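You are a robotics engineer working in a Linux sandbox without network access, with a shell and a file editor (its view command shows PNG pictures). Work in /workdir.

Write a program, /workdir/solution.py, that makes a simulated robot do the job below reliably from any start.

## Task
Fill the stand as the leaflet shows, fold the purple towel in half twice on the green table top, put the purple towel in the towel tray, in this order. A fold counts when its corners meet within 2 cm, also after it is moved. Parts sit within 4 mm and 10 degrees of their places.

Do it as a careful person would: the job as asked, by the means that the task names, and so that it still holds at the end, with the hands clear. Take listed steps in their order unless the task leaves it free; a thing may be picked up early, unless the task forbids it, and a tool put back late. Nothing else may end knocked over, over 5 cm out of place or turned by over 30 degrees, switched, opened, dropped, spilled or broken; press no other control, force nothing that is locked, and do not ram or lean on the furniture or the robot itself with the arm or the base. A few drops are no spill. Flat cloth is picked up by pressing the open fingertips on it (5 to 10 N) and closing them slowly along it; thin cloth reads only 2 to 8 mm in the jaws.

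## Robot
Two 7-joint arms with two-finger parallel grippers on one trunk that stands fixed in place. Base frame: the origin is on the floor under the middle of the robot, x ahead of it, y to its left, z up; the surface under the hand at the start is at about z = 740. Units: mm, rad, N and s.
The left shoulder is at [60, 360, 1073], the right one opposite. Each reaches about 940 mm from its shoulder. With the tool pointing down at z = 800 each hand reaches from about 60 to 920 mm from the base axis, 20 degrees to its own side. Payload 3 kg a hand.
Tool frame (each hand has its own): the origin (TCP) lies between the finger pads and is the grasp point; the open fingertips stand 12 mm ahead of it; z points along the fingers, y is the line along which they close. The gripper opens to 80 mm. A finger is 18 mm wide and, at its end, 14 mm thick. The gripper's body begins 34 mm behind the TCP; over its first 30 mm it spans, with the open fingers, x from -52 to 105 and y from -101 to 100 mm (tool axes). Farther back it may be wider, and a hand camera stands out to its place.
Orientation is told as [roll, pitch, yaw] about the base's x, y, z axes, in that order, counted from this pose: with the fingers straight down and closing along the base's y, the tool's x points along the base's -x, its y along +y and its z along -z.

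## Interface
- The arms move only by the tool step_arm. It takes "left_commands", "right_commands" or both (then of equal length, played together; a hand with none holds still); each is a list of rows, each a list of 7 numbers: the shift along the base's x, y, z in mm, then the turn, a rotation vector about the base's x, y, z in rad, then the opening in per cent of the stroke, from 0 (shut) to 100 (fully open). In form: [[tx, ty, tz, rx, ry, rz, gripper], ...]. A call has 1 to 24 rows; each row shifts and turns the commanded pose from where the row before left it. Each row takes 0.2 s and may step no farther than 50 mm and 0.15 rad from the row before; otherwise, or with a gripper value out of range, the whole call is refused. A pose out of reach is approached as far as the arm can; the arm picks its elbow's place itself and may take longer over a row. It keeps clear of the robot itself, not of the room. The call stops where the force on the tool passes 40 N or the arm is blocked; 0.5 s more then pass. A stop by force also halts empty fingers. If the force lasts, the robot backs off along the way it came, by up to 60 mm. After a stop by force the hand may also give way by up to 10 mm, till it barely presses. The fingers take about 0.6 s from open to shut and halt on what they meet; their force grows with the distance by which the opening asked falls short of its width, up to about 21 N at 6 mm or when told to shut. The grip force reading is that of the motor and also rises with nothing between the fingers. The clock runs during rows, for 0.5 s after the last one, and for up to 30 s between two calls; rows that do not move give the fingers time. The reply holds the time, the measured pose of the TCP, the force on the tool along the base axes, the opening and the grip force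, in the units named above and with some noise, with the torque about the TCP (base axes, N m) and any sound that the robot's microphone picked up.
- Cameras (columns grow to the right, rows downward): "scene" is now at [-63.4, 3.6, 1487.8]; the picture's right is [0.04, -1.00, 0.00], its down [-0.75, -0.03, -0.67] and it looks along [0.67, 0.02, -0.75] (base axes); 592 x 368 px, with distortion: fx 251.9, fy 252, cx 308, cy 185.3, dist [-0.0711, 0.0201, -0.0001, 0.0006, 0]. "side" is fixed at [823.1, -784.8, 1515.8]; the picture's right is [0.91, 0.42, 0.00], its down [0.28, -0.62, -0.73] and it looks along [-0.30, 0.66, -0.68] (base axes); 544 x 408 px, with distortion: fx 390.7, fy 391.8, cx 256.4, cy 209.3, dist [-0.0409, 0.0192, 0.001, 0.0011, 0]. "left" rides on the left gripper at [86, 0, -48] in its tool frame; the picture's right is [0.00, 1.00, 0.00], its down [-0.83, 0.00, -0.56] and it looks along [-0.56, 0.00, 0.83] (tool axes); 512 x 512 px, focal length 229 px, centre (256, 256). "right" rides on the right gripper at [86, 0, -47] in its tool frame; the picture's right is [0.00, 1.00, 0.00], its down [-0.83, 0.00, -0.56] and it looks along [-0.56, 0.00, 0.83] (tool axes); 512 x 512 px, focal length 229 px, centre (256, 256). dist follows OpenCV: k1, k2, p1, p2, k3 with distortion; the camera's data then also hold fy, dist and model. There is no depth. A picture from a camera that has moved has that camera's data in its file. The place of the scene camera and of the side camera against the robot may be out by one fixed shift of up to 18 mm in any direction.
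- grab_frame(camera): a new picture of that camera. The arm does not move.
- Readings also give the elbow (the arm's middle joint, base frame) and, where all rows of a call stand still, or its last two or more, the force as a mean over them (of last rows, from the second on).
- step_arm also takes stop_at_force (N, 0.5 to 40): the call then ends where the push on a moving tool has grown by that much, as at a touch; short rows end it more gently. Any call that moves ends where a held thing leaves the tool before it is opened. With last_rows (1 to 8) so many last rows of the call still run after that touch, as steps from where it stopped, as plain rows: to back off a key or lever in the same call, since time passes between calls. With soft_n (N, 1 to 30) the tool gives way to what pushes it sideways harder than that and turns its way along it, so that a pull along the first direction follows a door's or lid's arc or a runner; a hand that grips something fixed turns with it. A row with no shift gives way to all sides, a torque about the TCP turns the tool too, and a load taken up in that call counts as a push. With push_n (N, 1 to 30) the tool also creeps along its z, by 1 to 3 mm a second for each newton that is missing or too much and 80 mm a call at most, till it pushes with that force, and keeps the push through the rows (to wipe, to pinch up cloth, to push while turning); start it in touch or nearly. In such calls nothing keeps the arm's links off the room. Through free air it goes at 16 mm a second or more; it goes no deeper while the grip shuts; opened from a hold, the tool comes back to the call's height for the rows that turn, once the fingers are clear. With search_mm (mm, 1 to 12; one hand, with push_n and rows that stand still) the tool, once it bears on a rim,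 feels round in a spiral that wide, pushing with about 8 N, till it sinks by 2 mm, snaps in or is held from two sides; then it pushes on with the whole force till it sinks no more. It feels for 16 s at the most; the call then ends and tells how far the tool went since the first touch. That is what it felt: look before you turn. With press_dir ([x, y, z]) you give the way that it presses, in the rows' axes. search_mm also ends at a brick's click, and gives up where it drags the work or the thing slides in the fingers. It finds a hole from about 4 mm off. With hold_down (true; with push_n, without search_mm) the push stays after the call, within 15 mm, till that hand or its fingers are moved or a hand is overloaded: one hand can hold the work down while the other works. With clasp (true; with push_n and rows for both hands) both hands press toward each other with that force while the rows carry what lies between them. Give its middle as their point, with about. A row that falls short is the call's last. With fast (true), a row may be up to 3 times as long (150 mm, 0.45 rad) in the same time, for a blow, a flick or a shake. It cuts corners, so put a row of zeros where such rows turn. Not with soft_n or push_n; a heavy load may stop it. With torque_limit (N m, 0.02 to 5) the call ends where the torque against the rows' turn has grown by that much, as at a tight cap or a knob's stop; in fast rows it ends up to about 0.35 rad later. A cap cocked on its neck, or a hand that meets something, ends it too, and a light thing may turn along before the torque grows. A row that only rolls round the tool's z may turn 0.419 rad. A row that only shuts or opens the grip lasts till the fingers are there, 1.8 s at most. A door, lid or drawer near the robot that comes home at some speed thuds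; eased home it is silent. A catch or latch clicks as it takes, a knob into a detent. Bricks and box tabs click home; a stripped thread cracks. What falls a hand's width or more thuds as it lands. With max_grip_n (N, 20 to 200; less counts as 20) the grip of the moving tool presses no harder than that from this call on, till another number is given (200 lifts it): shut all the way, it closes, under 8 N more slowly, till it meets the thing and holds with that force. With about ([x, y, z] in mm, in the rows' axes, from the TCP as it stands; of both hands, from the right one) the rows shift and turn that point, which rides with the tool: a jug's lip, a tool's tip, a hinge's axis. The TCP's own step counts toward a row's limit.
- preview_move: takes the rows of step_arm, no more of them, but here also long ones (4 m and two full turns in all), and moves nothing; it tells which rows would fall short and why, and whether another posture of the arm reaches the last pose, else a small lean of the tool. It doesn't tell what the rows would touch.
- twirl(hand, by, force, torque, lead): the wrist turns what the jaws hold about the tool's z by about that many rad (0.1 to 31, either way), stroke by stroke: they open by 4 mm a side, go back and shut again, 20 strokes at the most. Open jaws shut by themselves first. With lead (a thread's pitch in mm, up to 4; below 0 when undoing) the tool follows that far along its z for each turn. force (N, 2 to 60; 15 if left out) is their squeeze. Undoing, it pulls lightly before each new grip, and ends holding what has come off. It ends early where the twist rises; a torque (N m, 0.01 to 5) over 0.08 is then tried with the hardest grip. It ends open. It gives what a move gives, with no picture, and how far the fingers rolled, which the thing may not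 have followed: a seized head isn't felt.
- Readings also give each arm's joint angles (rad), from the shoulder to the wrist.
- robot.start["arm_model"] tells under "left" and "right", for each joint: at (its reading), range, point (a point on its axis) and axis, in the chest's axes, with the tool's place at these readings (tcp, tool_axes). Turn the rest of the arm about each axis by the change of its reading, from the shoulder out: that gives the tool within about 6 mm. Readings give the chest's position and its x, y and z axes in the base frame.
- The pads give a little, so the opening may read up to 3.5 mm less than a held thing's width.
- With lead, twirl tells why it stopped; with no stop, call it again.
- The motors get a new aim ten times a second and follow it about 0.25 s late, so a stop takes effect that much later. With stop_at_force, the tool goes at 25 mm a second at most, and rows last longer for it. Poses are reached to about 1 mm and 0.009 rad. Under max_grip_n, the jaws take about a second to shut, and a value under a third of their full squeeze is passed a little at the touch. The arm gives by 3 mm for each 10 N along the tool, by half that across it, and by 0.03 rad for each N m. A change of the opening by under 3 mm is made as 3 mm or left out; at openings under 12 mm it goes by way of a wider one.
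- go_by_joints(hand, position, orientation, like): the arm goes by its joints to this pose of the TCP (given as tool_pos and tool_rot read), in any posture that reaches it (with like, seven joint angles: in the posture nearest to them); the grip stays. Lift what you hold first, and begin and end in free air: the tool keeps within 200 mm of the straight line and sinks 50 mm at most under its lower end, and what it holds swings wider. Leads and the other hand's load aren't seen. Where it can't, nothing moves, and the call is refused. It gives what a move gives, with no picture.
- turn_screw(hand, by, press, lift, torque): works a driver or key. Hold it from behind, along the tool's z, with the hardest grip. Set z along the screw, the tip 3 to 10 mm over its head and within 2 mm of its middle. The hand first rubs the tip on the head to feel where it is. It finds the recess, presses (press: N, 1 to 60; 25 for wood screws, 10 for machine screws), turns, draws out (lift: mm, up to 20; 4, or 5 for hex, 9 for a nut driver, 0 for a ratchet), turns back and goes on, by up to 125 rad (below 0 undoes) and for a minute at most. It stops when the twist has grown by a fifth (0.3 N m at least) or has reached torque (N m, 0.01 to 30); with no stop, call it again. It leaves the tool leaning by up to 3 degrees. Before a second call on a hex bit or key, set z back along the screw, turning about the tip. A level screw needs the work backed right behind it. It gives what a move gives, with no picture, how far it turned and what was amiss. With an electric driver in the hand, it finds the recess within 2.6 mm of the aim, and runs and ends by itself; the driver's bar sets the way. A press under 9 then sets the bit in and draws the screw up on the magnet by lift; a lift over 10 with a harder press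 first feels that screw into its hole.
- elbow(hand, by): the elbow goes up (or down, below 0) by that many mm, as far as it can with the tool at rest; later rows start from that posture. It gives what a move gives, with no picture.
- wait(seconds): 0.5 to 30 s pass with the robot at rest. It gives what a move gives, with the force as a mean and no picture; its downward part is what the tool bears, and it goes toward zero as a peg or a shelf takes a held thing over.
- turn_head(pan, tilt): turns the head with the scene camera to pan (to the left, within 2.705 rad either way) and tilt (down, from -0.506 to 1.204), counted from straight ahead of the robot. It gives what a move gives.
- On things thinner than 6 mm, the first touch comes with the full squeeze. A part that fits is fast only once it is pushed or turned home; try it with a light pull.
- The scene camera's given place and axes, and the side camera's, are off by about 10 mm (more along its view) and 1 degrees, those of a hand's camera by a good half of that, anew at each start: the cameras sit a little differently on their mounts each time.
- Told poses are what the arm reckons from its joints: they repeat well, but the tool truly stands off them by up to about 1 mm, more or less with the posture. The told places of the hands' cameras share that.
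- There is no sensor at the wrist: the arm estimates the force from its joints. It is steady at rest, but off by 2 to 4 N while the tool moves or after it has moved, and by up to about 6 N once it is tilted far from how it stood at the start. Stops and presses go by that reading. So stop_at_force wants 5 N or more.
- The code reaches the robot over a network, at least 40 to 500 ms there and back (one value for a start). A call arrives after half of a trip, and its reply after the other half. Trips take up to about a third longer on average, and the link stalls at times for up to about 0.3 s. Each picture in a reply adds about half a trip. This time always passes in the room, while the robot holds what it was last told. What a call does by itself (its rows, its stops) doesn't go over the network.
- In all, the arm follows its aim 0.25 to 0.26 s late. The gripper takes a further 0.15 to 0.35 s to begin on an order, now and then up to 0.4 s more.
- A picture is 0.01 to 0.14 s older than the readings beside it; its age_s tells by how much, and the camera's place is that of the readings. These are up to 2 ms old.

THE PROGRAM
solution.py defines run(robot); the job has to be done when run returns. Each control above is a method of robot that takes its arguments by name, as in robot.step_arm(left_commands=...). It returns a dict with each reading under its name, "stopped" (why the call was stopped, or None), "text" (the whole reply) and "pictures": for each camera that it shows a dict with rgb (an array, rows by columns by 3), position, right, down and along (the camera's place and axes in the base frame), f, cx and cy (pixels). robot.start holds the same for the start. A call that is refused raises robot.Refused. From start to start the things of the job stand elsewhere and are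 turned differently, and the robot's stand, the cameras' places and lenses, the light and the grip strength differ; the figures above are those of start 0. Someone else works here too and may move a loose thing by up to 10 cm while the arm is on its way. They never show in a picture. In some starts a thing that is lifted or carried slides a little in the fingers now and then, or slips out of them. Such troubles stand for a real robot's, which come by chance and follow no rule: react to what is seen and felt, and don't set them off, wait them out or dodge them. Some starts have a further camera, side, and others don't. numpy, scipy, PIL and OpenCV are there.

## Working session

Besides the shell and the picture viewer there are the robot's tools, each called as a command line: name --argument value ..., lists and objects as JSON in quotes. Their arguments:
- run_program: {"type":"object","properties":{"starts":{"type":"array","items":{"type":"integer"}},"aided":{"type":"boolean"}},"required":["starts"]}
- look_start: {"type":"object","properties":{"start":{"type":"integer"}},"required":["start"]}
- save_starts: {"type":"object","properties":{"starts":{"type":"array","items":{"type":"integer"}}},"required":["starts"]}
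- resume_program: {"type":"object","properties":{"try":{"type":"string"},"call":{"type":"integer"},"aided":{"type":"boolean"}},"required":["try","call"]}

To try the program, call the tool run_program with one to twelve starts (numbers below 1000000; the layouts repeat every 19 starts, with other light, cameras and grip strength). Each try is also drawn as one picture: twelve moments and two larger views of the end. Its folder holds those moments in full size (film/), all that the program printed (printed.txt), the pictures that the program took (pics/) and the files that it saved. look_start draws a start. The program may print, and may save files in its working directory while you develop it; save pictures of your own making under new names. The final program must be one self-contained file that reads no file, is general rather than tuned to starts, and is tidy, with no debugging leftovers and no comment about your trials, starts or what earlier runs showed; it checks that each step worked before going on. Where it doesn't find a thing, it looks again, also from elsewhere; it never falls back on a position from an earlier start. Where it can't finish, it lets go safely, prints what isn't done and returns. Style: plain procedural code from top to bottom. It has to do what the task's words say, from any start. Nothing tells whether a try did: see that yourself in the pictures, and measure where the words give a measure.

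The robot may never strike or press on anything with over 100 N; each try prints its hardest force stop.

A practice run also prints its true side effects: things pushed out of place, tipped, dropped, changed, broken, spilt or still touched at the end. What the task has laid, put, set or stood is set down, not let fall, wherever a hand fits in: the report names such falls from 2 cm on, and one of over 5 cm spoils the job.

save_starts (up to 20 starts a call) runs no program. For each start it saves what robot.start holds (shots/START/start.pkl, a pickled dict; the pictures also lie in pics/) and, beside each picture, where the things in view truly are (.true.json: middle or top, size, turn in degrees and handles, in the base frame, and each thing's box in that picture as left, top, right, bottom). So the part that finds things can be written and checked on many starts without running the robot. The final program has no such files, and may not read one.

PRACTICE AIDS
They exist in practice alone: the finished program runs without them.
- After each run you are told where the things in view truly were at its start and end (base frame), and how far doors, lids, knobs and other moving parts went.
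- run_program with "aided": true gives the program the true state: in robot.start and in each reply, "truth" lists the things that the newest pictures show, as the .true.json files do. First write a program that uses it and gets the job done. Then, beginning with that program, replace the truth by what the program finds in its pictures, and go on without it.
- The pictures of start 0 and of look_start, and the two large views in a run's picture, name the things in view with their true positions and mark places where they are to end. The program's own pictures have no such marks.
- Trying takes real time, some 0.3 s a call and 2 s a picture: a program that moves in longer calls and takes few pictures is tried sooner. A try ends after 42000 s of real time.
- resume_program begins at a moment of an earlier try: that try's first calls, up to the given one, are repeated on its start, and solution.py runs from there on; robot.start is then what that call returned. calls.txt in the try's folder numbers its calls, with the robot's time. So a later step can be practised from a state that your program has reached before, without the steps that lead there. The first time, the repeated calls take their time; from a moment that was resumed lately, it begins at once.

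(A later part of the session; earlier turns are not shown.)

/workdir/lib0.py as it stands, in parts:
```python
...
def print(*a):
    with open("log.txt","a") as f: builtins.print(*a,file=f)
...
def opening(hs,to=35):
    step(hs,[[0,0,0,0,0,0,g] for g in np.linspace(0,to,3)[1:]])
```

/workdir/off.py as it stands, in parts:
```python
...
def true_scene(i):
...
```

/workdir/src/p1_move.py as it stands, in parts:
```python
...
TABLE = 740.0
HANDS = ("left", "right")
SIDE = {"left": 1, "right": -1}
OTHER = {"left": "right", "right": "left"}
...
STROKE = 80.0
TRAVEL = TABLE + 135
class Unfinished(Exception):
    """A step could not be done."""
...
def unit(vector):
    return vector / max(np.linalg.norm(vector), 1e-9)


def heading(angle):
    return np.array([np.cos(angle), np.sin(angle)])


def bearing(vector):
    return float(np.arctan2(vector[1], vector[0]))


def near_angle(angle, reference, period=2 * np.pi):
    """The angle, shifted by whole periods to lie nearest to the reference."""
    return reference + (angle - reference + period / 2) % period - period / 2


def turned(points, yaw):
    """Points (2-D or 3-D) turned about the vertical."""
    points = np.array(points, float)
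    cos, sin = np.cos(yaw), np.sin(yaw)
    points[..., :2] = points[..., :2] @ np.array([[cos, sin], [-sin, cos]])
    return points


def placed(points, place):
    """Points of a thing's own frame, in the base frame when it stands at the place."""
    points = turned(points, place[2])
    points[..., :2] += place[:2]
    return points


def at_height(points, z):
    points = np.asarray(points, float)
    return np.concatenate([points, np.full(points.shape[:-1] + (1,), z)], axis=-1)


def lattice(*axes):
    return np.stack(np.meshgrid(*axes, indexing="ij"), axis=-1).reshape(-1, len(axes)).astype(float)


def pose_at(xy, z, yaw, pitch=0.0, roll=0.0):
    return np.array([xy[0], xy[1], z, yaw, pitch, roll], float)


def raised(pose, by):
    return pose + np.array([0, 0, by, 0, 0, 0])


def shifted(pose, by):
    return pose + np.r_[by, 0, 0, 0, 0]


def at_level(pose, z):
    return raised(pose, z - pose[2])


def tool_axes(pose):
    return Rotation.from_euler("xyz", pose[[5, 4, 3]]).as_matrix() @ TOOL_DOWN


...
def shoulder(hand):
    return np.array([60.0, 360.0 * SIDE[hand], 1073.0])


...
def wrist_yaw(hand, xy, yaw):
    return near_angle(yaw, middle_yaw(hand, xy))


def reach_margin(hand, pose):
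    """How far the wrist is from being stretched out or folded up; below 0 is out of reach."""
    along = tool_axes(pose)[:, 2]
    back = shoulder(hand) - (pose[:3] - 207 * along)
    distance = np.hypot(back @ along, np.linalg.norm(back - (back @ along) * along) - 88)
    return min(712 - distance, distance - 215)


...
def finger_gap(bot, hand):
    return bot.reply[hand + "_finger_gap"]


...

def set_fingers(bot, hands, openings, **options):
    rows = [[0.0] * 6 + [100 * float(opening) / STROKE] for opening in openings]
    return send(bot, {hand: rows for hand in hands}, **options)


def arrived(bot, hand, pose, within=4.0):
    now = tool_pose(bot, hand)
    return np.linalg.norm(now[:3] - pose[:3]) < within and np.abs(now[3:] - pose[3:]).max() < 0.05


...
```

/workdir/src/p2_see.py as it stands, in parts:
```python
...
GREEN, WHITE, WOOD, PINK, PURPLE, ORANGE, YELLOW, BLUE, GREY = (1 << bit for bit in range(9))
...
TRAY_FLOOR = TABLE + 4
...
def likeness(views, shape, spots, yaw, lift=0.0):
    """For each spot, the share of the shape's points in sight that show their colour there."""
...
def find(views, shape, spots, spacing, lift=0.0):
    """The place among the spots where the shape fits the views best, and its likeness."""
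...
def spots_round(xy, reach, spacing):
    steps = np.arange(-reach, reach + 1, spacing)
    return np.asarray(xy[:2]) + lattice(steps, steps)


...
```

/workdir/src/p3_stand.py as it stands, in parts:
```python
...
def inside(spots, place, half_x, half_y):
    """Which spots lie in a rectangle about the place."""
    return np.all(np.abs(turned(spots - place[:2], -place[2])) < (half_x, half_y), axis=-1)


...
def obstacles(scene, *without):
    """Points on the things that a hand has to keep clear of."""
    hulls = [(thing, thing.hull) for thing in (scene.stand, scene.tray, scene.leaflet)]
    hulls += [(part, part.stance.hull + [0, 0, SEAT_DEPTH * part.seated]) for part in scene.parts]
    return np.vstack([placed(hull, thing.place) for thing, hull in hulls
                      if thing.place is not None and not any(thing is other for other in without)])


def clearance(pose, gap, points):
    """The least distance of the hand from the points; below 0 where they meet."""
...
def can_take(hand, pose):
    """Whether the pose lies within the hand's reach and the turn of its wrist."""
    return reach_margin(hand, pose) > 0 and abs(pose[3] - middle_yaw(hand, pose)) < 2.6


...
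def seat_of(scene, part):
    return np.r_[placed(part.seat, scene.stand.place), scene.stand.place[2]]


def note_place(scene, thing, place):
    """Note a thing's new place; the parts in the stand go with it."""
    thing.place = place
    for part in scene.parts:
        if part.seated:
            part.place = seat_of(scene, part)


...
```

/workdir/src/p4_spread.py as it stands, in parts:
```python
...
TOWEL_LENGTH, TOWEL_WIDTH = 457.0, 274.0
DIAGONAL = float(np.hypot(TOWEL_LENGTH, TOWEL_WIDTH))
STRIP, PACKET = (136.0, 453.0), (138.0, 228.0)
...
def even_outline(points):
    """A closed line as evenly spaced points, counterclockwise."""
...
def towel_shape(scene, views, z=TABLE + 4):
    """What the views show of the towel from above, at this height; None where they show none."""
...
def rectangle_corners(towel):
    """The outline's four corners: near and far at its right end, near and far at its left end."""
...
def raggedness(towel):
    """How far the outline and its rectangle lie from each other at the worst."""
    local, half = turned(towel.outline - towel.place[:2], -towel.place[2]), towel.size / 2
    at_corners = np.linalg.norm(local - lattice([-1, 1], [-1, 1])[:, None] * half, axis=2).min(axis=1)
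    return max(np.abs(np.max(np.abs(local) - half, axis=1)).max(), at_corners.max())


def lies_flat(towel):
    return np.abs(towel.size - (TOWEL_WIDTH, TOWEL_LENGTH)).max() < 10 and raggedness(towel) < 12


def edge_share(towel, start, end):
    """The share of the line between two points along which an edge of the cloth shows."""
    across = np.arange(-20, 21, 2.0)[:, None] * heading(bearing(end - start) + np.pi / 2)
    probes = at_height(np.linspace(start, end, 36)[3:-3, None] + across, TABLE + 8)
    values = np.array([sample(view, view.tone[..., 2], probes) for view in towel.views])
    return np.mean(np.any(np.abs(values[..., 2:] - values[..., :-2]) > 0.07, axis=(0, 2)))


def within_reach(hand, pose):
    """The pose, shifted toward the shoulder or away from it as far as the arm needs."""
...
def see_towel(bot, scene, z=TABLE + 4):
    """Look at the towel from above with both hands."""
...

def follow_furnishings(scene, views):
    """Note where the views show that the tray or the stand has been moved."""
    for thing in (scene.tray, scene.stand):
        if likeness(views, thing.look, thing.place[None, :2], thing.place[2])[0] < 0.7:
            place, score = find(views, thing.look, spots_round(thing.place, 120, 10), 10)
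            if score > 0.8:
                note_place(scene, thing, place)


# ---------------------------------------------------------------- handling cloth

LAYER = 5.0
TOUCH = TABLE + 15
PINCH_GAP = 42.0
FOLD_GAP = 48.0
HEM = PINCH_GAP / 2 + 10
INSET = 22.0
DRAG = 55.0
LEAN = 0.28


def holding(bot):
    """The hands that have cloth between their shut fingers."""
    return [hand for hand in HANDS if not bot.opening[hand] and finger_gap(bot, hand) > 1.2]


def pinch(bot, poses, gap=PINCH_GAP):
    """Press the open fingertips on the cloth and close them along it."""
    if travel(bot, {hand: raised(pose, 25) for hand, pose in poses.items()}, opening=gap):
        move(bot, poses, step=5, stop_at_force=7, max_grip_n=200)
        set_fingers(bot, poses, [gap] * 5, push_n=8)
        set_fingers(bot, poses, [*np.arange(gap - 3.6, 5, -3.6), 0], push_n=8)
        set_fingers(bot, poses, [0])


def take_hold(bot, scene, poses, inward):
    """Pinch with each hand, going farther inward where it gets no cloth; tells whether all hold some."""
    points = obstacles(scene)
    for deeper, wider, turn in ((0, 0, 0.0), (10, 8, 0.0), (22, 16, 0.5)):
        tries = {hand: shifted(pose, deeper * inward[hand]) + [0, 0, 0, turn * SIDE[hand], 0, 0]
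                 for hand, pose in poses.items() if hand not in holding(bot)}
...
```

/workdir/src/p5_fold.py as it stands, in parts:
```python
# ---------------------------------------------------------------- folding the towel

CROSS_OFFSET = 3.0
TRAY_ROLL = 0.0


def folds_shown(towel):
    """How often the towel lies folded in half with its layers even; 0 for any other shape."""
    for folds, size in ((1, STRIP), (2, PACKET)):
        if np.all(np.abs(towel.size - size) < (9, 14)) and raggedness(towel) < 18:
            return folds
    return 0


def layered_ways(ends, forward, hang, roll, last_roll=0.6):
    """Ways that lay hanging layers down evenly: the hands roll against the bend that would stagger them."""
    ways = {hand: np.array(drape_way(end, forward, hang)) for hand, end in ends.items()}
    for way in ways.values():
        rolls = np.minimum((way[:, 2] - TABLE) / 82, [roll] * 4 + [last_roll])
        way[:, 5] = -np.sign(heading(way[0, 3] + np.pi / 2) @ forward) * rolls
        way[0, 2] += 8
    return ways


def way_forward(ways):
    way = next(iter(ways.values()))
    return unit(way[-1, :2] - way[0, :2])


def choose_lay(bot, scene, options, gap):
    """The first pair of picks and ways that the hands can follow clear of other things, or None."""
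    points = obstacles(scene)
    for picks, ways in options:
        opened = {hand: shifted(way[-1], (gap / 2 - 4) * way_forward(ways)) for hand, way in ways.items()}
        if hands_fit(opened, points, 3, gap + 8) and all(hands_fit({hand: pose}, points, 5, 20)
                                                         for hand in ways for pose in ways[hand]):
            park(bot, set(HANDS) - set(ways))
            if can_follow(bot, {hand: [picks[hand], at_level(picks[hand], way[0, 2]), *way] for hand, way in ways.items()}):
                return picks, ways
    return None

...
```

View /workdir/v/a.png

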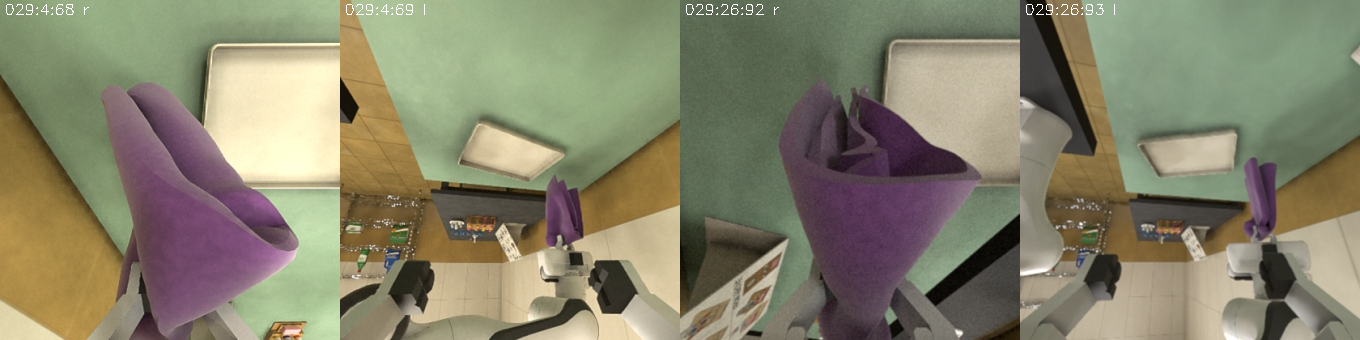

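```bash
cd /workdir && cp -r src src_ctx7 && python3 - <<'E'
import re
p='src/p1_move.py'; s=open(p).read()
s=s.replace('''def set_fingers(bot, hands, openings, **options):
    rows = [[0.0] * 6 + [100 * float(opening) / STROKE] for opening in openings]
''','''def set_fingers(bot, hands, openings, shift=(0.0, 0.0), **options):
    """Give the fingers these openings row by row, while the hands shift by so much in each."""
    rows = [[*map(float, shift), 0.0, 0.0, 0.0, 0.0, 100 * float(opening) / STROKE] for opening in openings]
''')
open(p,'w').write(s)

p='src/p4_spread.py'; s=open(p).read()
a=s.index('def follow_furnishings'); 
s=s[:a]+'''def follow_furnishings(scene, views):
    """Note where the views show that the tray or the stand has been moved."""
    for view in views:
        view.colour[view.colour == PURPLE] = 0
    for thing in (scene.tray, scene.stand):
        still_there = likeness(views, thing.look, thing.place[None, :2], thing.place[2])[0]
        if still_there < 0.7:
            place, score = find(views, thing.look, spots_round(thing.place, 120, 10), 10)
            if score > max(0.75, still_there + 0.2):
                note_place(scene, thing, place)


# ---------------------------------------------------------------- handling cloth

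TOUCH = TABLE + 15
PINCH_GAP = 42.0
FOLD_GAP = 48.0
CLOSING_STEP = 3.6
HEM = PINCH_GAP / 2 + 10
INSET = 22.0
DRAG = 55.0
LEAN = 0.28
STILL = np.zeros(2)


def holding(bot):
    """The hands that have something between their shut fingers."""
    return [hand for hand in HANDS if not bot.opening[hand] and finger_gap(bot, hand) > 1.2]


def pinch(bot, poses, gap=PINCH_GAP, inward=STILL):
    """Press the open fingertips on the cloth and close them along it; the one that lies inward stays in place."""
    if not travel(bot, {hand: raised(pose, 25) for hand, pose in poses.items()}, opening=gap):
        return
    move(bot, poses, step=5, stop_at_force=7, max_grip_n=200)
    set_fingers(bot, poses, [gap] * 5, push_n=8)
    while gap > 0 and not set_fingers(bot, poses, [*np.arange(gap - CLOSING_STEP, 5, -CLOSING_STEP), 0],
                                      inward * CLOSING_STEP / 2, push_n=8):
        gap = min(gap - 2 * CLOSING_STEP, max(finger_gap(bot, hand) for hand in poses))
    set_fingers(bot, poses, [0])


def take_hold(bot, scene, poses, inward):
    """Pinch with each hand, going farther inward where it gets no cloth; tells whether all hold some."""
    points = obstacles(scene)
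    for deeper, wider, turn in ((0, 0, 0.0), (10, 8, 0.0), (22, 16, 0.5)):
        tries = {hand: shifted(pose, deeper * inward[hand]) + [0, 0, 0, turn * SIDE[hand], 0, 0]
                 for hand, pose in poses.items() if hand not in holding(bot)}
        if tries and hands_fit(tries, points, 5, PINCH_GAP + wider):
            pinch(bot, tries, PINCH_GAP + wider)
            move(bot, {hand: raised(tool_pose(bot, hand), 15) for hand in tries})
    return set(poses) <= set(holding(bot))


def release(bot, hands, forward=STILL, gap=PINCH_GAP, draw_back=25.0):
    """Open the fingers, with the rear one staying in place, and lift them off the cloth."""
    set_fingers(bot, hands, np.linspace(4, gap + 8, 5)[1:], forward * (gap / 2 - 4) / 4)
    poses = {hand: tool_pose(bot, hand) for hand in hands}
    backs = {hand: pose - np.r_[draw_back * tool_axes(pose)[:, 2], 0, 0, 0] for hand, pose in poses.items()}
    move(bot, {hand: [back, at_level(back, max(back[2], TRAVEL))] for hand, back in backs.items()}, step=30)


def give_up_hold(bot):
    """Lower what the hands still hold until it bears on something, and open them."""
    poses = {hand: tool_pose(bot, hand) for hand in holding(bot)}
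    if poses:
        lows = {hand: pose_at(pose, min(pose[2], TABLE + 140), pose[3]) for hand, pose in poses.items()}
        move(bot, lows, step=30)
        move(bot, {hand: at_level(pose, TABLE + 30) for hand, pose in lows.items()}, step=5, stop_at_force=7)
    shut = [hand for hand in HANDS if not bot.opening[hand]]
    if shut:
        release(bot, shut, gap=min(max(PINCH_GAP, *(finger_gap(bot, hand) for hand in shut)), STROKE - 8))


def drape_way(end, forward, hang):
    """The poses that lay cloth, which hangs this far down from the hand, by drawing it forward to the end."""
    run = hang + DRAG - (end[2] - TABLE)
    stations = ((run + 55, hang + 24), (run, hang), (run - 60, hang - 25), (run - 110, hang - 60))
    return np.array([at_level(shifted(end, -back * forward), TABLE + height) for back, height in stations] + [end])


def roll_toward(pose, way):
    """The sign of the roll that points the fingers this way."""
    return np.sign(heading(pose[3] + np.pi / 2) @ way)


def edge_poses(mat, across, span, z):
    """Both hands on a line along the mat, closing across it, with their cameras outward."""
    return {hand: pose_at(placed((across, SIDE[hand] * span / 2), mat), z, mat[2] - SIDE[hand] * np.pi / 2, LEAN)
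            for hand in HANDS}


def hands_fit(poses, points, room, gap=PINCH_GAP):
    return all(can_take(hand, pose) and clearance(pose, gap, points) > room for hand, pose in poses.items())


def ways_fit(ways, points, room, gap=PINCH_GAP):
    """Whether all poses of the ways are in easy reach, away from the robot's body and clear of the points."""
    poses = [(hand, pose) for hand, way in ways.items() for pose in np.atleast_2d(way)]
    return (all(reach_margin(hand, pose) > 9 and np.linalg.norm(pose[:2] - shoulder(hand)[:2]) > 290 and pose[0] > 280
                for hand, pose in poses) and all(hands_fit({hand: pose}, points, room, gap) for hand, pose in poses))


def choose_mat(scene, width, near_length, far_length, workable):
    """A roomy, workable place for a towel of this size, with y along its near and its far side."""
    points = obstacles(scene)
    plan_view = points[np.unique(np.round(points[:, :2] / 12), axis=0, return_index=True)[1], :2]
    corners = np.array([(-width, near_length), (-width, -near_length), (width, far_length), (width, -far_length)]) / 2
    front = scene.table[0, 0]

    def rate(spots, yaw):
        local = turned(plan_view, -yaw) - turned(spots, -yaw)[:, None]
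        length = (near_length + far_length) / 2 + (far_length - near_length) * local[..., 0] / width
        room = np.maximum(np.abs(local[..., 0]) - width / 2, np.abs(local[..., 1]) - length / 2).min(axis=1)
        room = np.minimum(room, spots[:, 0] + turned(corners, yaw)[:, 0].min() - front)
        worth = np.minimum(room, 35) - 20 * abs(yaw) - 0.03 * np.linalg.norm(spots - (front + 190, 0), axis=1)
        return [(value, np.r_[spot, yaw]) for value, spot in zip(worth, spots)]

    def best(options):
        mats = (mat for _, mat in sorted(options, key=lambda option: -option[0])[:2500])
        return next((mat for mat in mats if workable(mat, points)), None)

    spots = lattice(np.arange(front + width / 2, 760, 15), np.arange(-210, 211, 15))
    rough = best([option for yaw in np.radians(np.arange(-30, 31, 10)) for option in rate(spots, yaw)])
    if rough is None:
        raise Unfinished("there is no room for the towel")
    return best([option for turn in (-0.09, 0, 0.09) for option in rate(spots_round(rough, 24, 3), rough[2] + turn)])


# ---------------------------------------------------------------- spreading the towel

EDGE_SPAN, DIAGONAL_SPAN = TOWEL_LENGTH - 2 * INSET, DIAGONAL - 70
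LAST_HEIGHT, LAST_ROLL = 45.0, 0.5


def span_of(bot):
    return np.linalg.norm(tool_pose(bot, "left")[:3] - tool_pose(bot, "right")[:3])


def spreading_ways(mat, lead, span):
    """Ways that lay the hanging towel forward (lead 1) or backward (-1) on the mat.

    At their end the fingers point ahead, so that the hem beyond them isn't tucked under.
    """
    forward, ways = lead * heading(mat[2]), {}
    for hand, end in edge_poses(mat, lead * (TOWEL_WIDTH / 2 - HEM - 12), span, TABLE + LAST_HEIGHT).items():
        way = drape_way(end, forward, TOWEL_WIDTH - HEM + 20)
        way = np.insert(way, 4, 0.4 * way[3] + 0.6 * way[4], axis=0)
        way[4:, 5] = LAST_ROLL * roll_toward(end, forward)
        ways[hand] = [within_reach(hand, pose) for pose in way[:-1]] + [way[-1]]
    return ways


def lay_between_hands(bot, mat, lead, longest):
    """Draw the towel taut between both hands, hanging free, and lay it down."""
    def starts(span):
        return {hand: way[0] for hand, way in spreading_ways(mat, lead, span).items()}

    poses = {hand: tool_pose(bot, hand) for hand in HANDS}
    move(bot, {hand: [at_level((3 * poses[hand] + start) / 4, max(poses[hand][2], TABLE + 170)), start]
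               for hand, start in starts(min(span_of(bot), longest) - 8).items()}, step=30)
    taut = len(holding(bot)) < 2 or not move(bot, starts(longest), step=2.5, stop_at_force=6)
    ways = spreading_ways(mat, lead, span_of(bot) - 8 * taut)
    for stage in (slice(None), slice(-2, None)):
        if move(bot, {hand: way[stage] for hand, way in ways.items()}, step=22):
            release(bot, HANDS, lead * heading(mat[2]))
            return


def corner_pose(scene, hand, spot, yaw, turns=(0, 0.3, -0.3, 0.6, -0.6)):
    """A pose to pinch at the spot with about this yaw that keeps clear of other things; None if there is none."""
    points = obstacles(scene)
    tries = [pose_at(spot, TOUCH, wrist_yaw(hand, spot, yaw + turn), lean) for turn in turns for lean in (LEAN, 0.0)]
    return next((pose for pose in tries if hands_fit({hand: pose}, points, 10)), None)


def tip_pose(scene, hand, corner):
    """A pose to pinch across a corner, if it can be with the camera toward the tip."""
    return corner_pose(scene, hand, corner.tip + 40 * corner.inward, bearing(corner.inward),
                       (0, 0.4, -0.4, 0.8, -0.8, np.pi, np.pi + 0.5, np.pi - 0.5))


def plan_edges(scene, towel):
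    """Pairs of corners that look like the ends of a long edge, the best first, with the poses to pinch them."""
    plans = []
    for right, left in permutations(towel.corners, 2):
        chord = left.tip - right.tip
        distance, along = np.linalg.norm(chord), unit(chord)
        flat = [corner for corner, way in ((right, along), (left, -along))
                if corner.flaw < 1.4 and max(leg @ way for leg in corner.legs) > 0.97]
        if not (flat and along[1] > 0.55 and -75 < distance - TOWEL_LENGTH < 25):
            continue
        forward = turned(along, -np.pi / 2)
        lead = -np.sign(flat[0].inward @ forward)
        corners, poses = {"left": left, "right": right}, {}
        for hand, corner in corners.items():
            square = -SIDE[hand] * INSET * along - lead * HEM * forward
            spot = corner.tip + (square if corner.flaw < 1.4 else 40 * corner.inward)
            poses[hand] = corner_pose(scene, hand, spot, bearing(-SIDE[hand] * along))
        if all(pose is not None for pose in poses.values()):
            worth = 3 * edge_share(towel, right.tip, left.tip) + len(flat) - abs(distance - TOWEL_LENGTH) / 60
            plans.append(SimpleNamespace(worth=worth, poses=poses, lead=lead,
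                                         inward={hand: corner.inward for hand, corner in corners.items()}))
    return sorted(plans, key=lambda plan: -plan.worth)


def lay_by_edge(bot, scene, plan):
    """Take the towel by the ends of a long edge and lay it open."""
    def workable(mat, points):
        lines = (edge_poses(mat, across, EDGE_SPAN, TOUCH) for across in np.array([-1, 0, 1]) * (TOWEL_WIDTH / 2 - HEM))
        return (all(ways_fit(line, points, 12) for line in lines)
                and ways_fit(spreading_ways(mat, plan.lead, EDGE_SPAN), points, 10))

    mat = choose_mat(scene, TOWEL_WIDTH, TOWEL_LENGTH, TOWEL_LENGTH, workable)
    if take_hold(bot, scene, plan.poses, plan.inward):
        scene.towel = at_height(mat[None, :2], TABLE)
        lay_between_hands(bot, mat, plan.lead, EDGE_SPAN)


def take_corner(bot, scene, corners):
    """Pinch the first of the corners that a hand can get at; returns that hand, or None."""
    for corner in corners:
        for hand in HANDS if corner.tip[1] > 60 else HANDS[::-1]:
            pose = tip_pose(scene, hand, corner)
            if pose is not None:
                park(bot, [OTHER[hand]])
                return hand if take_hold(bot, scene, {hand: pose}, {hand: corner.inward}) else None
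    raise Unfinished("no corner of the towel is in reach")


def trail(bot, hand, mat, hang, last_height):
    """Hang the towel from the hand and lower it along the mat, so that its lowest tip trails; returns the way forward."""
    forward, now = SIDE[hand] * heading(mat[2] + np.pi / 2), tool_pose(bot, hand)
    way = drape_way(pose_at(mat[:2] + 130 * forward, TABLE + last_height, mat[2] - SIDE[hand] * np.pi / 2), forward, hang)
    way += within_reach(hand, way[0]) - way[0]
    move(bot, {hand: [raised(now, 80), at_level((now + way[0]) / 2, TABLE + 400), way[0]]}, step=30)
    move(bot, {hand: way[1:]}, step=22)
    return forward


def hindmost(corners, forward):
    return sorted(corners, key=lambda corner: corner.tip @ forward + 25 * corner.angle)


def take_trailing_tip(bot, scene, hand, forward):
    """Pinch the tip that trails behind the other hand, if it lies far enough behind."""
    held = tool_pose(bot, OTHER[hand])
    over_tip = pose_at(held[:2] - 280 * forward, TABLE + 220, wrist_yaw(hand, held, held[3] + np.pi))
    if not travel(bot, {hand: within_reach(hand, over_tip)}, opening=STROKE):
        return False
    lying = towel_shape(scene, [look(bot, hand)], TABLE + 8)
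    for corner in hindmost(lying.corners if lying else [], forward):
        pose = tip_pose(scene, hand, corner)
        if (held[:2] - corner.tip) @ forward > 145 and pose is not None:
            return take_hold(bot, scene, {hand: pose}, {hand: corner.inward})
    return False


def lay_by_diagonal(bot, scene, towel):
    """Take the towel by two opposite corners and lay it down.

    Wherever it hangs from, its lowest tip is a true corner; if it hangs short, that tip is taken instead.
    """
    mat = choose_mat(scene, TOWEL_WIDTH, DIAGONAL, DIAGONAL - 140,
                     lambda mat, points: ways_fit(spreading_ways(mat, -1, DIAGONAL_SPAN), points, 10))
    corners = sorted(towel.corners, key=lambda corner: 15 * corner.angle - np.linalg.norm(corner.tip - towel.middle))
    for _ in range(3):
        hand = take_corner(bot, scene, corners)
        if not hand:
            return
        scene.towel = at_height(mat[None, :2], TABLE)
        forward = trail(bot, hand, mat, DIAGONAL - 25, 290)
        if hand not in holding(bot):
            return
        if take_trailing_tip(bot, scene, OTHER[hand], forward):
            lay_between_hands(bot, mat, -1, DIAGONAL_SPAN)
            return
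        park(bot, [OTHER[hand]])
        trail(bot, hand, mat, 330, 45)
        give_up_hold(bot)
        corners = hindmost(see_towel(bot, scene).corners, forward)


def hem_poses(towel):
    """Both hands on the middles of the flat towel's short hems."""
    right, left = rectangle_corners(towel).mean(axis=1)
    line = np.r_[(right + left) / 2, bearing(left - right) - np.pi / 2]
    return edge_poses(line, 0, np.linalg.norm(left - right) - 2 * INSET, TOUCH)


def spread_towel(bot, scene):
    """Lift and lay the towel by its corners until it lies flat, with room to fold it.

    Held by two opposite corners it comes to lie folded along the diagonal, which shows the ends of a long edge.
    Held by those it comes to lie open.
    """
    best_share, idle = 0.0, 0
    for _ in range(16):
        towel = see_towel(bot, scene)
        if lies_flat(towel) and hands_fit(hem_poses(towel), obstacles(scene), 4, FOLD_GAP):
            return towel
        share = towel.area / (TOWEL_LENGTH * TOWEL_WIDTH)
        best_share, idle = (share, 0) if share > best_share + 0.04 else (best_share, idle + 1)
        plans = plan_edges(scene, towel) if idle < (2 if share < 0.8 else 6) else []
        if plans:
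            lay_by_edge(bot, scene, plans[0])
        else:
            lay_by_diagonal(bot, scene, towel)
            best_share = 0.0
        give_up_hold(bot)
    raise Unfinished("the towel could not be spread")
'''
open(p,'w').write(s)

open('src/p5_fold.py','w').write('''

# ---------------------------------------------------------------- folding the towel

SKEW = 0.25
HEM_GAP = 50.0
CREASE_GAP = 70.0
FLIP_BEYOND = 4.0
TRAY_ROLL = 0.0


def folds_shown(towel):
    """How often the towel lies folded in half with its layers even; 0 for any other shape."""
    for folds, size in ((1, STRIP), (2, PACKET)):
        if np.all(np.abs(towel.size - size) < (9, 14)) and raggedness(towel) < 18:
            return folds
    return 0


def layered_ways(ends, forward, hang, roll, last_roll=0.6):
    """Ways that lay hanging layers down evenly: the hands roll against the bend that would stagger them."""
    ways = {hand: drape_way(end, forward, hang) for hand, end in ends.items()}
    for way in ways.values():
        way[:, 5] = roll_toward(way[0], -forward) * np.minimum((way[:, 2] - TABLE) / 82, [roll] * 4 + [last_roll])
        way[0, 2] += 8
    return ways


def way_forward(ways):
    way = next(iter(ways.values()))
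    return unit(way[-1, :2] - way[0, :2])


def lay_fits(ways, points, gap):
    """Whether the hands keep clear of the points along their ways and as they open at the end."""
    opened = {hand: shifted(way[-1], (gap / 2 - 4) * way_forward(ways)) for hand, way in ways.items()}
    return hands_fit(opened, points, 3, gap + 8) and all(hands_fit({hand: pose}, points, 5, 20)
                                                         for hand in ways for pose in ways[hand])


def choose_lay(bot, scene, options, gap):
    """The first pair of picks and ways that the hands can follow clear of other things, or None."""
    points = obstacles(scene)
    for picks, ways in options:
        if lay_fits(ways, points, gap):
            park(bot, set(HANDS) - set(ways))
            if can_follow(bot, {hand: [picks[hand], at_level(picks[hand], way[0, 2]), *way] for hand, way in ways.items()}):
                return picks, ways
    return None


def lay_layers(bot, scene, ways, gap):
    """Lift what the hands hold until it hangs free, lay it down along the ways and let go."""
    lifts = {hand: [at_level(tool_pose(bot, hand), way[0, 2] + 10), way[0]] for hand, way in ways.items()}
    if set(ways) <= set(holding(bot)) and move(bot, lifts, step=25):
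        move(bot, {hand: way[1:] for hand, way in ways.items()}, step=20)
        scene.crease_side = way_forward(ways)
        scene.towel = np.array([at_height((way[2, :2] + way[-1, :2]) / 2, TABLE) for way in ways.values()])
        if all(arrived(bot, hand, way[-1], 10) for hand, way in ways.items()):
            release(bot, ways, scene.crease_side, gap)


def strip_ways(mat, lead, span, roll):
    """Ways that lay the towel, hanging from its middle line, on the mat with that line forward (lead 1) or backward."""
    return layered_ways(edge_poses(mat, 53 * lead, span, TABLE + 40), lead * heading(mat[2]), 128, roll)


def flip_way(right_end, left_end, crease_side):
    """The right hand's pose to pinch the strip's right end, and then its way over to the left end."""
    along = unit(left_end - right_end)
    yaw = bearing(along) - np.pi / 2
    middle, half = (right_end + left_end) / 2 - 12 * crease_side, np.linalg.norm(left_end - right_end) / 2
    way = [pose_at(middle - (half + 5 - HEM_GAP / 2) * along, TABLE + 18, yaw, 0.0, 0.12)]
    for angle in np.radians([12, 30, 60, 90, 120, 145, 162, 174]):
        radius = (half + 5 - HEM_GAP) * (1 - 0.1 * np.sin(angle) ** 2 - 0.05 * abs(np.sin(2 * angle)))
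        height = 10 + radius * np.sin(angle)
        most_roll = min(0.5, height / 75)
        tips = pose_at(middle + (FLIP_BEYOND * angle / np.pi - radius * np.cos(angle)) * along, TABLE + height, yaw, 0.0,
                       np.clip(np.pi / 2 - angle, -most_roll, most_roll))
        way.append(tips - np.r_[12 * tool_axes(tips)[:, 2], 0, 0, 0])
    return np.array(way)


def flip_fits(way, points):
    opened = shifted(way[-1], 26 * unit(way[-1, :2] - way[0, :2]))
    return hands_fit({"right": opened}, points, 5, 70) and all(hands_fit({"right": pose}, points, 5, HEM_GAP) for pose in way)


def crease_poses(crease, side):
    """The right hand across the crease of the folded towel, with the outer finger on the table beyond it."""
    spot, yaw = crease - (CREASE_GAP / 2 - 6) * side, bearing(side) - np.pi / 2
    return [pose_at(spot, TABLE + 24, wrist_yaw("right", spot, yaw + turn), 0.0, roll)
            for turn, roll in ((np.pi, 0.2), (0.0, -0.2))]


def room_to_fold(mat, points):
    """Whether the towel can be laid on the mat as a strip, be folded across there and be taken up."""
    right_end, left_end = (placed((0, end * TOWEL_LENGTH / 2), mat) for end in (-1, 1))
    flips = [flip_way(right_end, left_end, lead * heading(mat[2])) for lead in (-1, 1)]
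    return (all(ways_fit({"right": way}, points, 15, STROKE) for way in flips)
            and ways_fit(strip_ways(mat, -1, EDGE_SPAN, 1.1), points, 8))


def fold_lengthwise(bot, scene, towel):
    """Lift the towel by the middles of its short hems, so that its halves hang side by side, and lay it down.

    The hands pinch a little askew. That shifts the upper half to the left, which makes up for its shorter
    way round the inside of the next fold.
    """
    mat, hems = choose_mat(scene, *STRIP, STRIP[1], room_to_fold), hem_poses(towel)
    span = np.linalg.norm(hems["left"][:2] - hems["right"][:2]) + 2
    options = (({hand: pose + [0, 0, 0, lead * SKEW, 0, 0] for hand, pose in hems.items()}, strip_ways(mat, lead, span, roll))
               for roll in (1.1, 0.8, 0.4) for lead in (-1, 1))
    plan = choose_lay(bot, scene, options, PINCH_GAP)
    if plan:
        pinch(bot, plan[0], FOLD_GAP)
        lay_layers(bot, scene, plan[1], PINCH_GAP)
    return bool(plan)


def fold_crosswise(bot, scene, strip):
    """Pinch up the strip's right end and lay it over onto its left end."""
    right_end, left_end = rectangle_corners(strip).mean(axis=1)
    way, along = flip_way(right_end, left_end, scene.crease_side), unit(left_end - right_end)
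    if not flip_fits(way, obstacles(scene)):
        return False
    park(bot, ["left"])
    pinch(bot, {"right": way[0]}, HEM_GAP, along)
    if holding(bot) and move(bot, {"right": way[1:-1]}, step=22) and move(bot, {"right": way[-1]}, step=12):
        release(bot, ["right"], along, 60, draw_back=0)
        scene.crease_side, scene.towel = -along, at_height([left_end - 110 * along], TABLE)
    return True


# ---------------------------------------------------------------- putting the towel in the tray

def tray_options(scene, picks, side):
    """Picks, and ways that lay the towel along the tray with the same face up."""
    along = heading(scene.tray.place[2] + np.pi / 2)
    for last_roll in (0.55, 0.3):
        for pick in picks:
            for forward in sorted((along, -along), key=lambda way: way[0]):
                spot = scene.tray.place[:2] + 64 * forward
                end = pose_at(spot, TRAY_FLOOR + 48, wrist_yaw("right", spot, pick[3] + bearing(forward) - bearing(side)))
                yield {"right": pick}, layered_ways({"right": end}, forward, 207, TRAY_ROLL, last_roll)


def carry_to_tray(bot, scene, packet):
    """Take all four layers at the crease, look whether the tray is still in its place and lay them in it."""
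    side = heading(near_angle(packet.place[2] + np.pi / 2, bearing(scene.crease_side), np.pi))
    picks = [pose for pose in crease_poses(packet.place[:2] + packet.size[1] / 2 * side, side)
             if hands_fit({"right": pose}, obstacles(scene), 5, CREASE_GAP)]
    plan = choose_lay(bot, scene, tray_options(scene, picks, side), 44)
    if not plan:
        return False
    picks, ways = plan
    pinch(bot, picks, CREASE_GAP)
    now, start = tool_pose(bot, "right"), ways["right"][0]
    hanging = pose_at(now[:2] - 110 * side, start[2] + 40, now[3])
    over_tray = pose_at(start[:2], hanging[2], start[3])
    if holding(bot) and move(bot, {"right": [raised(now, 60), hanging, over_tray]}, step=24):
        planned_for = scene.tray.place
        follow_furnishings(scene, [look(bot, "right")])
        if scene.tray.place is not planned_for:
            plan = choose_lay(bot, scene, tray_options(scene, [over_tray], way_forward(ways)), 44)
        if plan:
            lay_layers(bot, scene, plan[1], 44)
    return True


def lies_in_tray(scene, towel):
    return inside(towel.outline, scene.tray.place, 110, 150).all()


def fold_and_stow(bot, scene):
    """Take the next step with the towel and look at it, until it lies folded twice in the tray."""
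    folds = 0
    for _ in range(16):
        towel = towel if folds else spread_towel(bot, scene)
        tried = (fold_lengthwise, fold_crosswise, carry_to_tray)[folds](bot, scene, towel)
        give_up_hold(bot)
        towel = see_towel(bot, scene, TABLE + (7, 12, 16)[folds])
        folds = min(folds_shown(towel), folds + 1) if tried else 0
        if folds == 2 and lies_in_tray(scene, towel):
            return
    raise Unfinished("the towel does not lie folded in the tray")
''')
E
cat > t8.py <<'E'
exec(open("off.py").read())
can_follow=lambda *a: True
got={}
def pinch(bot,picks,gap,*a): got['picks']=picks
def lay_layers(bot,scene,ways,gap): got['ways']=ways; scene.crease_side=way_forward(ways)
def travel(*a,**k): pass
def release(*a,**k): pass
def park(*a): pass
def look(*a): pass
def follow_furnishings(*a): pass
def tool_pose(bot,h): return got['picks'][h]
def holding(bot): return ['right']
def move(*a,**k): return True
def take_hold(*a): return False
def take_corner(*a): return None
_cm=choose_mat
def choose_mat(scene,w,a,b,k):
    t=time.time()
    try: m=_cm(scene,w,a,b,k)
    except Unfinished: out.append('NOROOM'); raise
    got['mat']=m; P=obstacles(scene)[:,:2]; L=turned(P-m[:2],-m[2]); ln=(a+b)/2+(b-a)*L[:,0]/w
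    out.append(f"({m[0]:.0f} {m[1]:.0f} {np.degrees(m[2]):.0f}) room {np.maximum(np.abs(L[:,0])-w/2,np.abs(L[:,1])-ln/2).min():.0f} {time.time()-t:.1f}s"); return m
def rect(place,size):
    c=np.array([(-1,-1),(1,-1),(1,1),(-1,1),(-1,-1)])*np.array(size)/2
    o=even_outline(placed(np.vstack([np.linspace(a,b,200) for a,b in zip(c,c[1:])]),place))
    return SimpleNamespace(place=np.array(place),size=np.array(size,float),outline=o,corners=[])
for i in range(19):
    bot,scene=true_scene(i); out=[f'{i} front {scene.table[0,0]:.0f}']
    for p in scene.parts: p.place,p.seated=seat_of(scene,p),True
    for f in (lambda: lay_by_diagonal(bot,scene,rect((500,0,0),(100,100))),*(lambda l=l: lay_by_edge(bot,scene,SimpleNamespace(lead=l,poses=0,inward=0)) for l in (-1,1))):
        try: f()
        except Unfinished: pass
    try:
      if fold_lengthwise(bot,scene,rect(got['mat'],(274,457))):
        w=got['ways']; m=got['mat']; f=scene.crease_side; out.append(f"f1 {f[0]:.0f} r{abs(w['left'][0,5]):.1f}")
        if fold_crosswise(bot,scene,rect(m,STRIP)):
            if carry_to_tray(bot,scene,rect(np.r_[m[:2]-114*scene.crease_side,m[2]],PACKET)):
                w=got['ways']['right']; out.append(f"fwd {scene.crease_side[0]:.0f} yaws {got['picks']['right'][3]:.1f} {w[0,3]:.1f}")
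            else: out.append('NO CARRY')
        else: out.append('NO F2')
      else: out.append('NO F1')
    except Unfinished: pass
    print(*out,sep=' | ')
E
python3 t8.py
```

```text
0 front 355 | (546 -3 0) room 36 0.2s | (546 -18 0) room 36 0.2s | (552 -18 0) room 36 0.3s | (513 -15 0) room 37 0.4s | f1 -1 r1.1 | fwd 1 yaws 0.0 1.8
1 front 205 | (414 141 -10) room 25 0.6s | (576 63 35) room 22 0.7s | (621 -36 35) room -15 3.3s | (699 -141 10) room 38 0.7s | NO F1
2 front 355 | (546 0 0) room 68 0.2s | (546 0 0) room 51 0.2s | (546 0 0) room 51 0.2s | (528 -18 0) room 71 0.3s | f1 -1 r1.1 | NO F2
3 front 305 | (496 0 0) room 99 0.2s | (496 0 0) room 69 0.2s | (541 0 0) room 69 2.3s | (496 0 0) room 91 0.2s | f1 -1 r1.1 | fwd -1 yaws 0.0 -1.6
4 front 305 | (496 0 0) room 65 0.2s | (496 0 0) room 43 0.1s | (541 0 0) room 43 1.3s | (493 -12 0) room 57 0.6s | f1 -1 r1.1 | fwd -1 yaws 0.0 -1.9
5 front 405 | (596 0 0) room 38 0.1s | (611 -15 15) room 9 0.7s | (611 -15 15) room 9 0.7s | (515 -9 0) room 52 0.2s | f1 -1 r1.1 | NO F2
6 front 355 | (531 174 0) room 36 0.1s | (546 168 0) room 36 0.1s | (585 168 0) room 36 0.2s | (444 6 -10) room -13 1.2s | f1 -1 r1.1 | fwd 1 yaws -0.2 1.1
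7 front 255 | (449 -39 -5) room 17 0.8s | (605 -48 30) room -27 1.3s | (605 -48 30) room -27 1.2s | (398 -9 15) room 20 1.3s | f1 -1 r1.1 | fwd -1 yaws 0.3 -1.2
8 front 305 | (496 0 0) room 37 0.1s | (481 -57 0) room 42 0.6s | (565 -45 0) room 40 0.4s | (490 -3 0) room 31 0.2s | f1 -1 r1.1 | fwd -1 yaws 0.0 -1.4
9 front 305 | (496 0 0) room 40 0.1s | (496 0 0) room 38 0.1s | (541 0 0) room 38 1.0s | (451 0 0) room 40 0.3s | f1 -1 r1.1 | fwd -1 yaws 0.0 -1.7
10 front 205 | (753 -87 20) room 37 1.1s | (423 0 -5) room 18 0.2s | NOROOM | (447 39 30) room 47 2.4s | NO F1
11 front 205 | (423 126 -10) room 35 0.5s | (471 117 5) room 19 0.4s | (675 -195 15) room -89 5.4s | (723 -141 20) room 35 1.7s | f1 -1 r1.1 | fwd -1 yaws 3.5 1.6
12 front 355 | (528 -57 0) room 33 0.2s | (510 -30 0) room 20 0.6s | NOROOM | (564 -51 25) room 38 0.6s | f1 -1 r1.1 | fwd -1 yaws 0.4 -1.5
13 front 255 | (446 0 0) room 69 0.2s | (449 -15 0) room 66 0.7s | (581 -102 25) room 35 2.7s | (446 -15 0) room 70 1.1s | f1 -1 r1.1 | fwd -1 yaws 0.0 -1.9
14 front 305 | (496 0 0) room 93 0.2s | (496 0 0) room 62 0.2s | (541 0 0) room 62 2.4s | (496 0 0) room 64 0.2s | f1 -1 r1.1 | fwd -1 yaws 0.0 -1.6
15 front 305 | (496 0 0) room 75 0.2s | (496 -12 0) room 53 0.5s | (541 -12 5) room 40 2.1s | (496 0 0) room 57 0.3s | f1 -1 r1.1 | fwd -1 yaws 0.0 -1.3
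16 front 305 | (496 0 0) room 91 0.2s | (496 0 0) room 91 0.2s | (538 -6 5) room 62 2.8s | (496 0 0) room 113 0.2s | f1 -1 r1.1 | fwd -1 yaws 0.0 -1.6
17 front 305 | (460 -33 0) room 16 0.2s | (457 -54 0) room 12 0.4s | NOROOM | (445 6 0) room 35 0.2s | f1 -1 r1.1 | fwd -1 yaws 0.0 -1.7
18 front 355 | (531 -39 0) room 35 0.1s | (546 -75 0) room 35 0.2s | (576 -84 0) room 26 1.1s | (522 -57 0) room 38 0.3s | f1 -1 r1.1 | fwd 1 yaws 0.0 1.3
```

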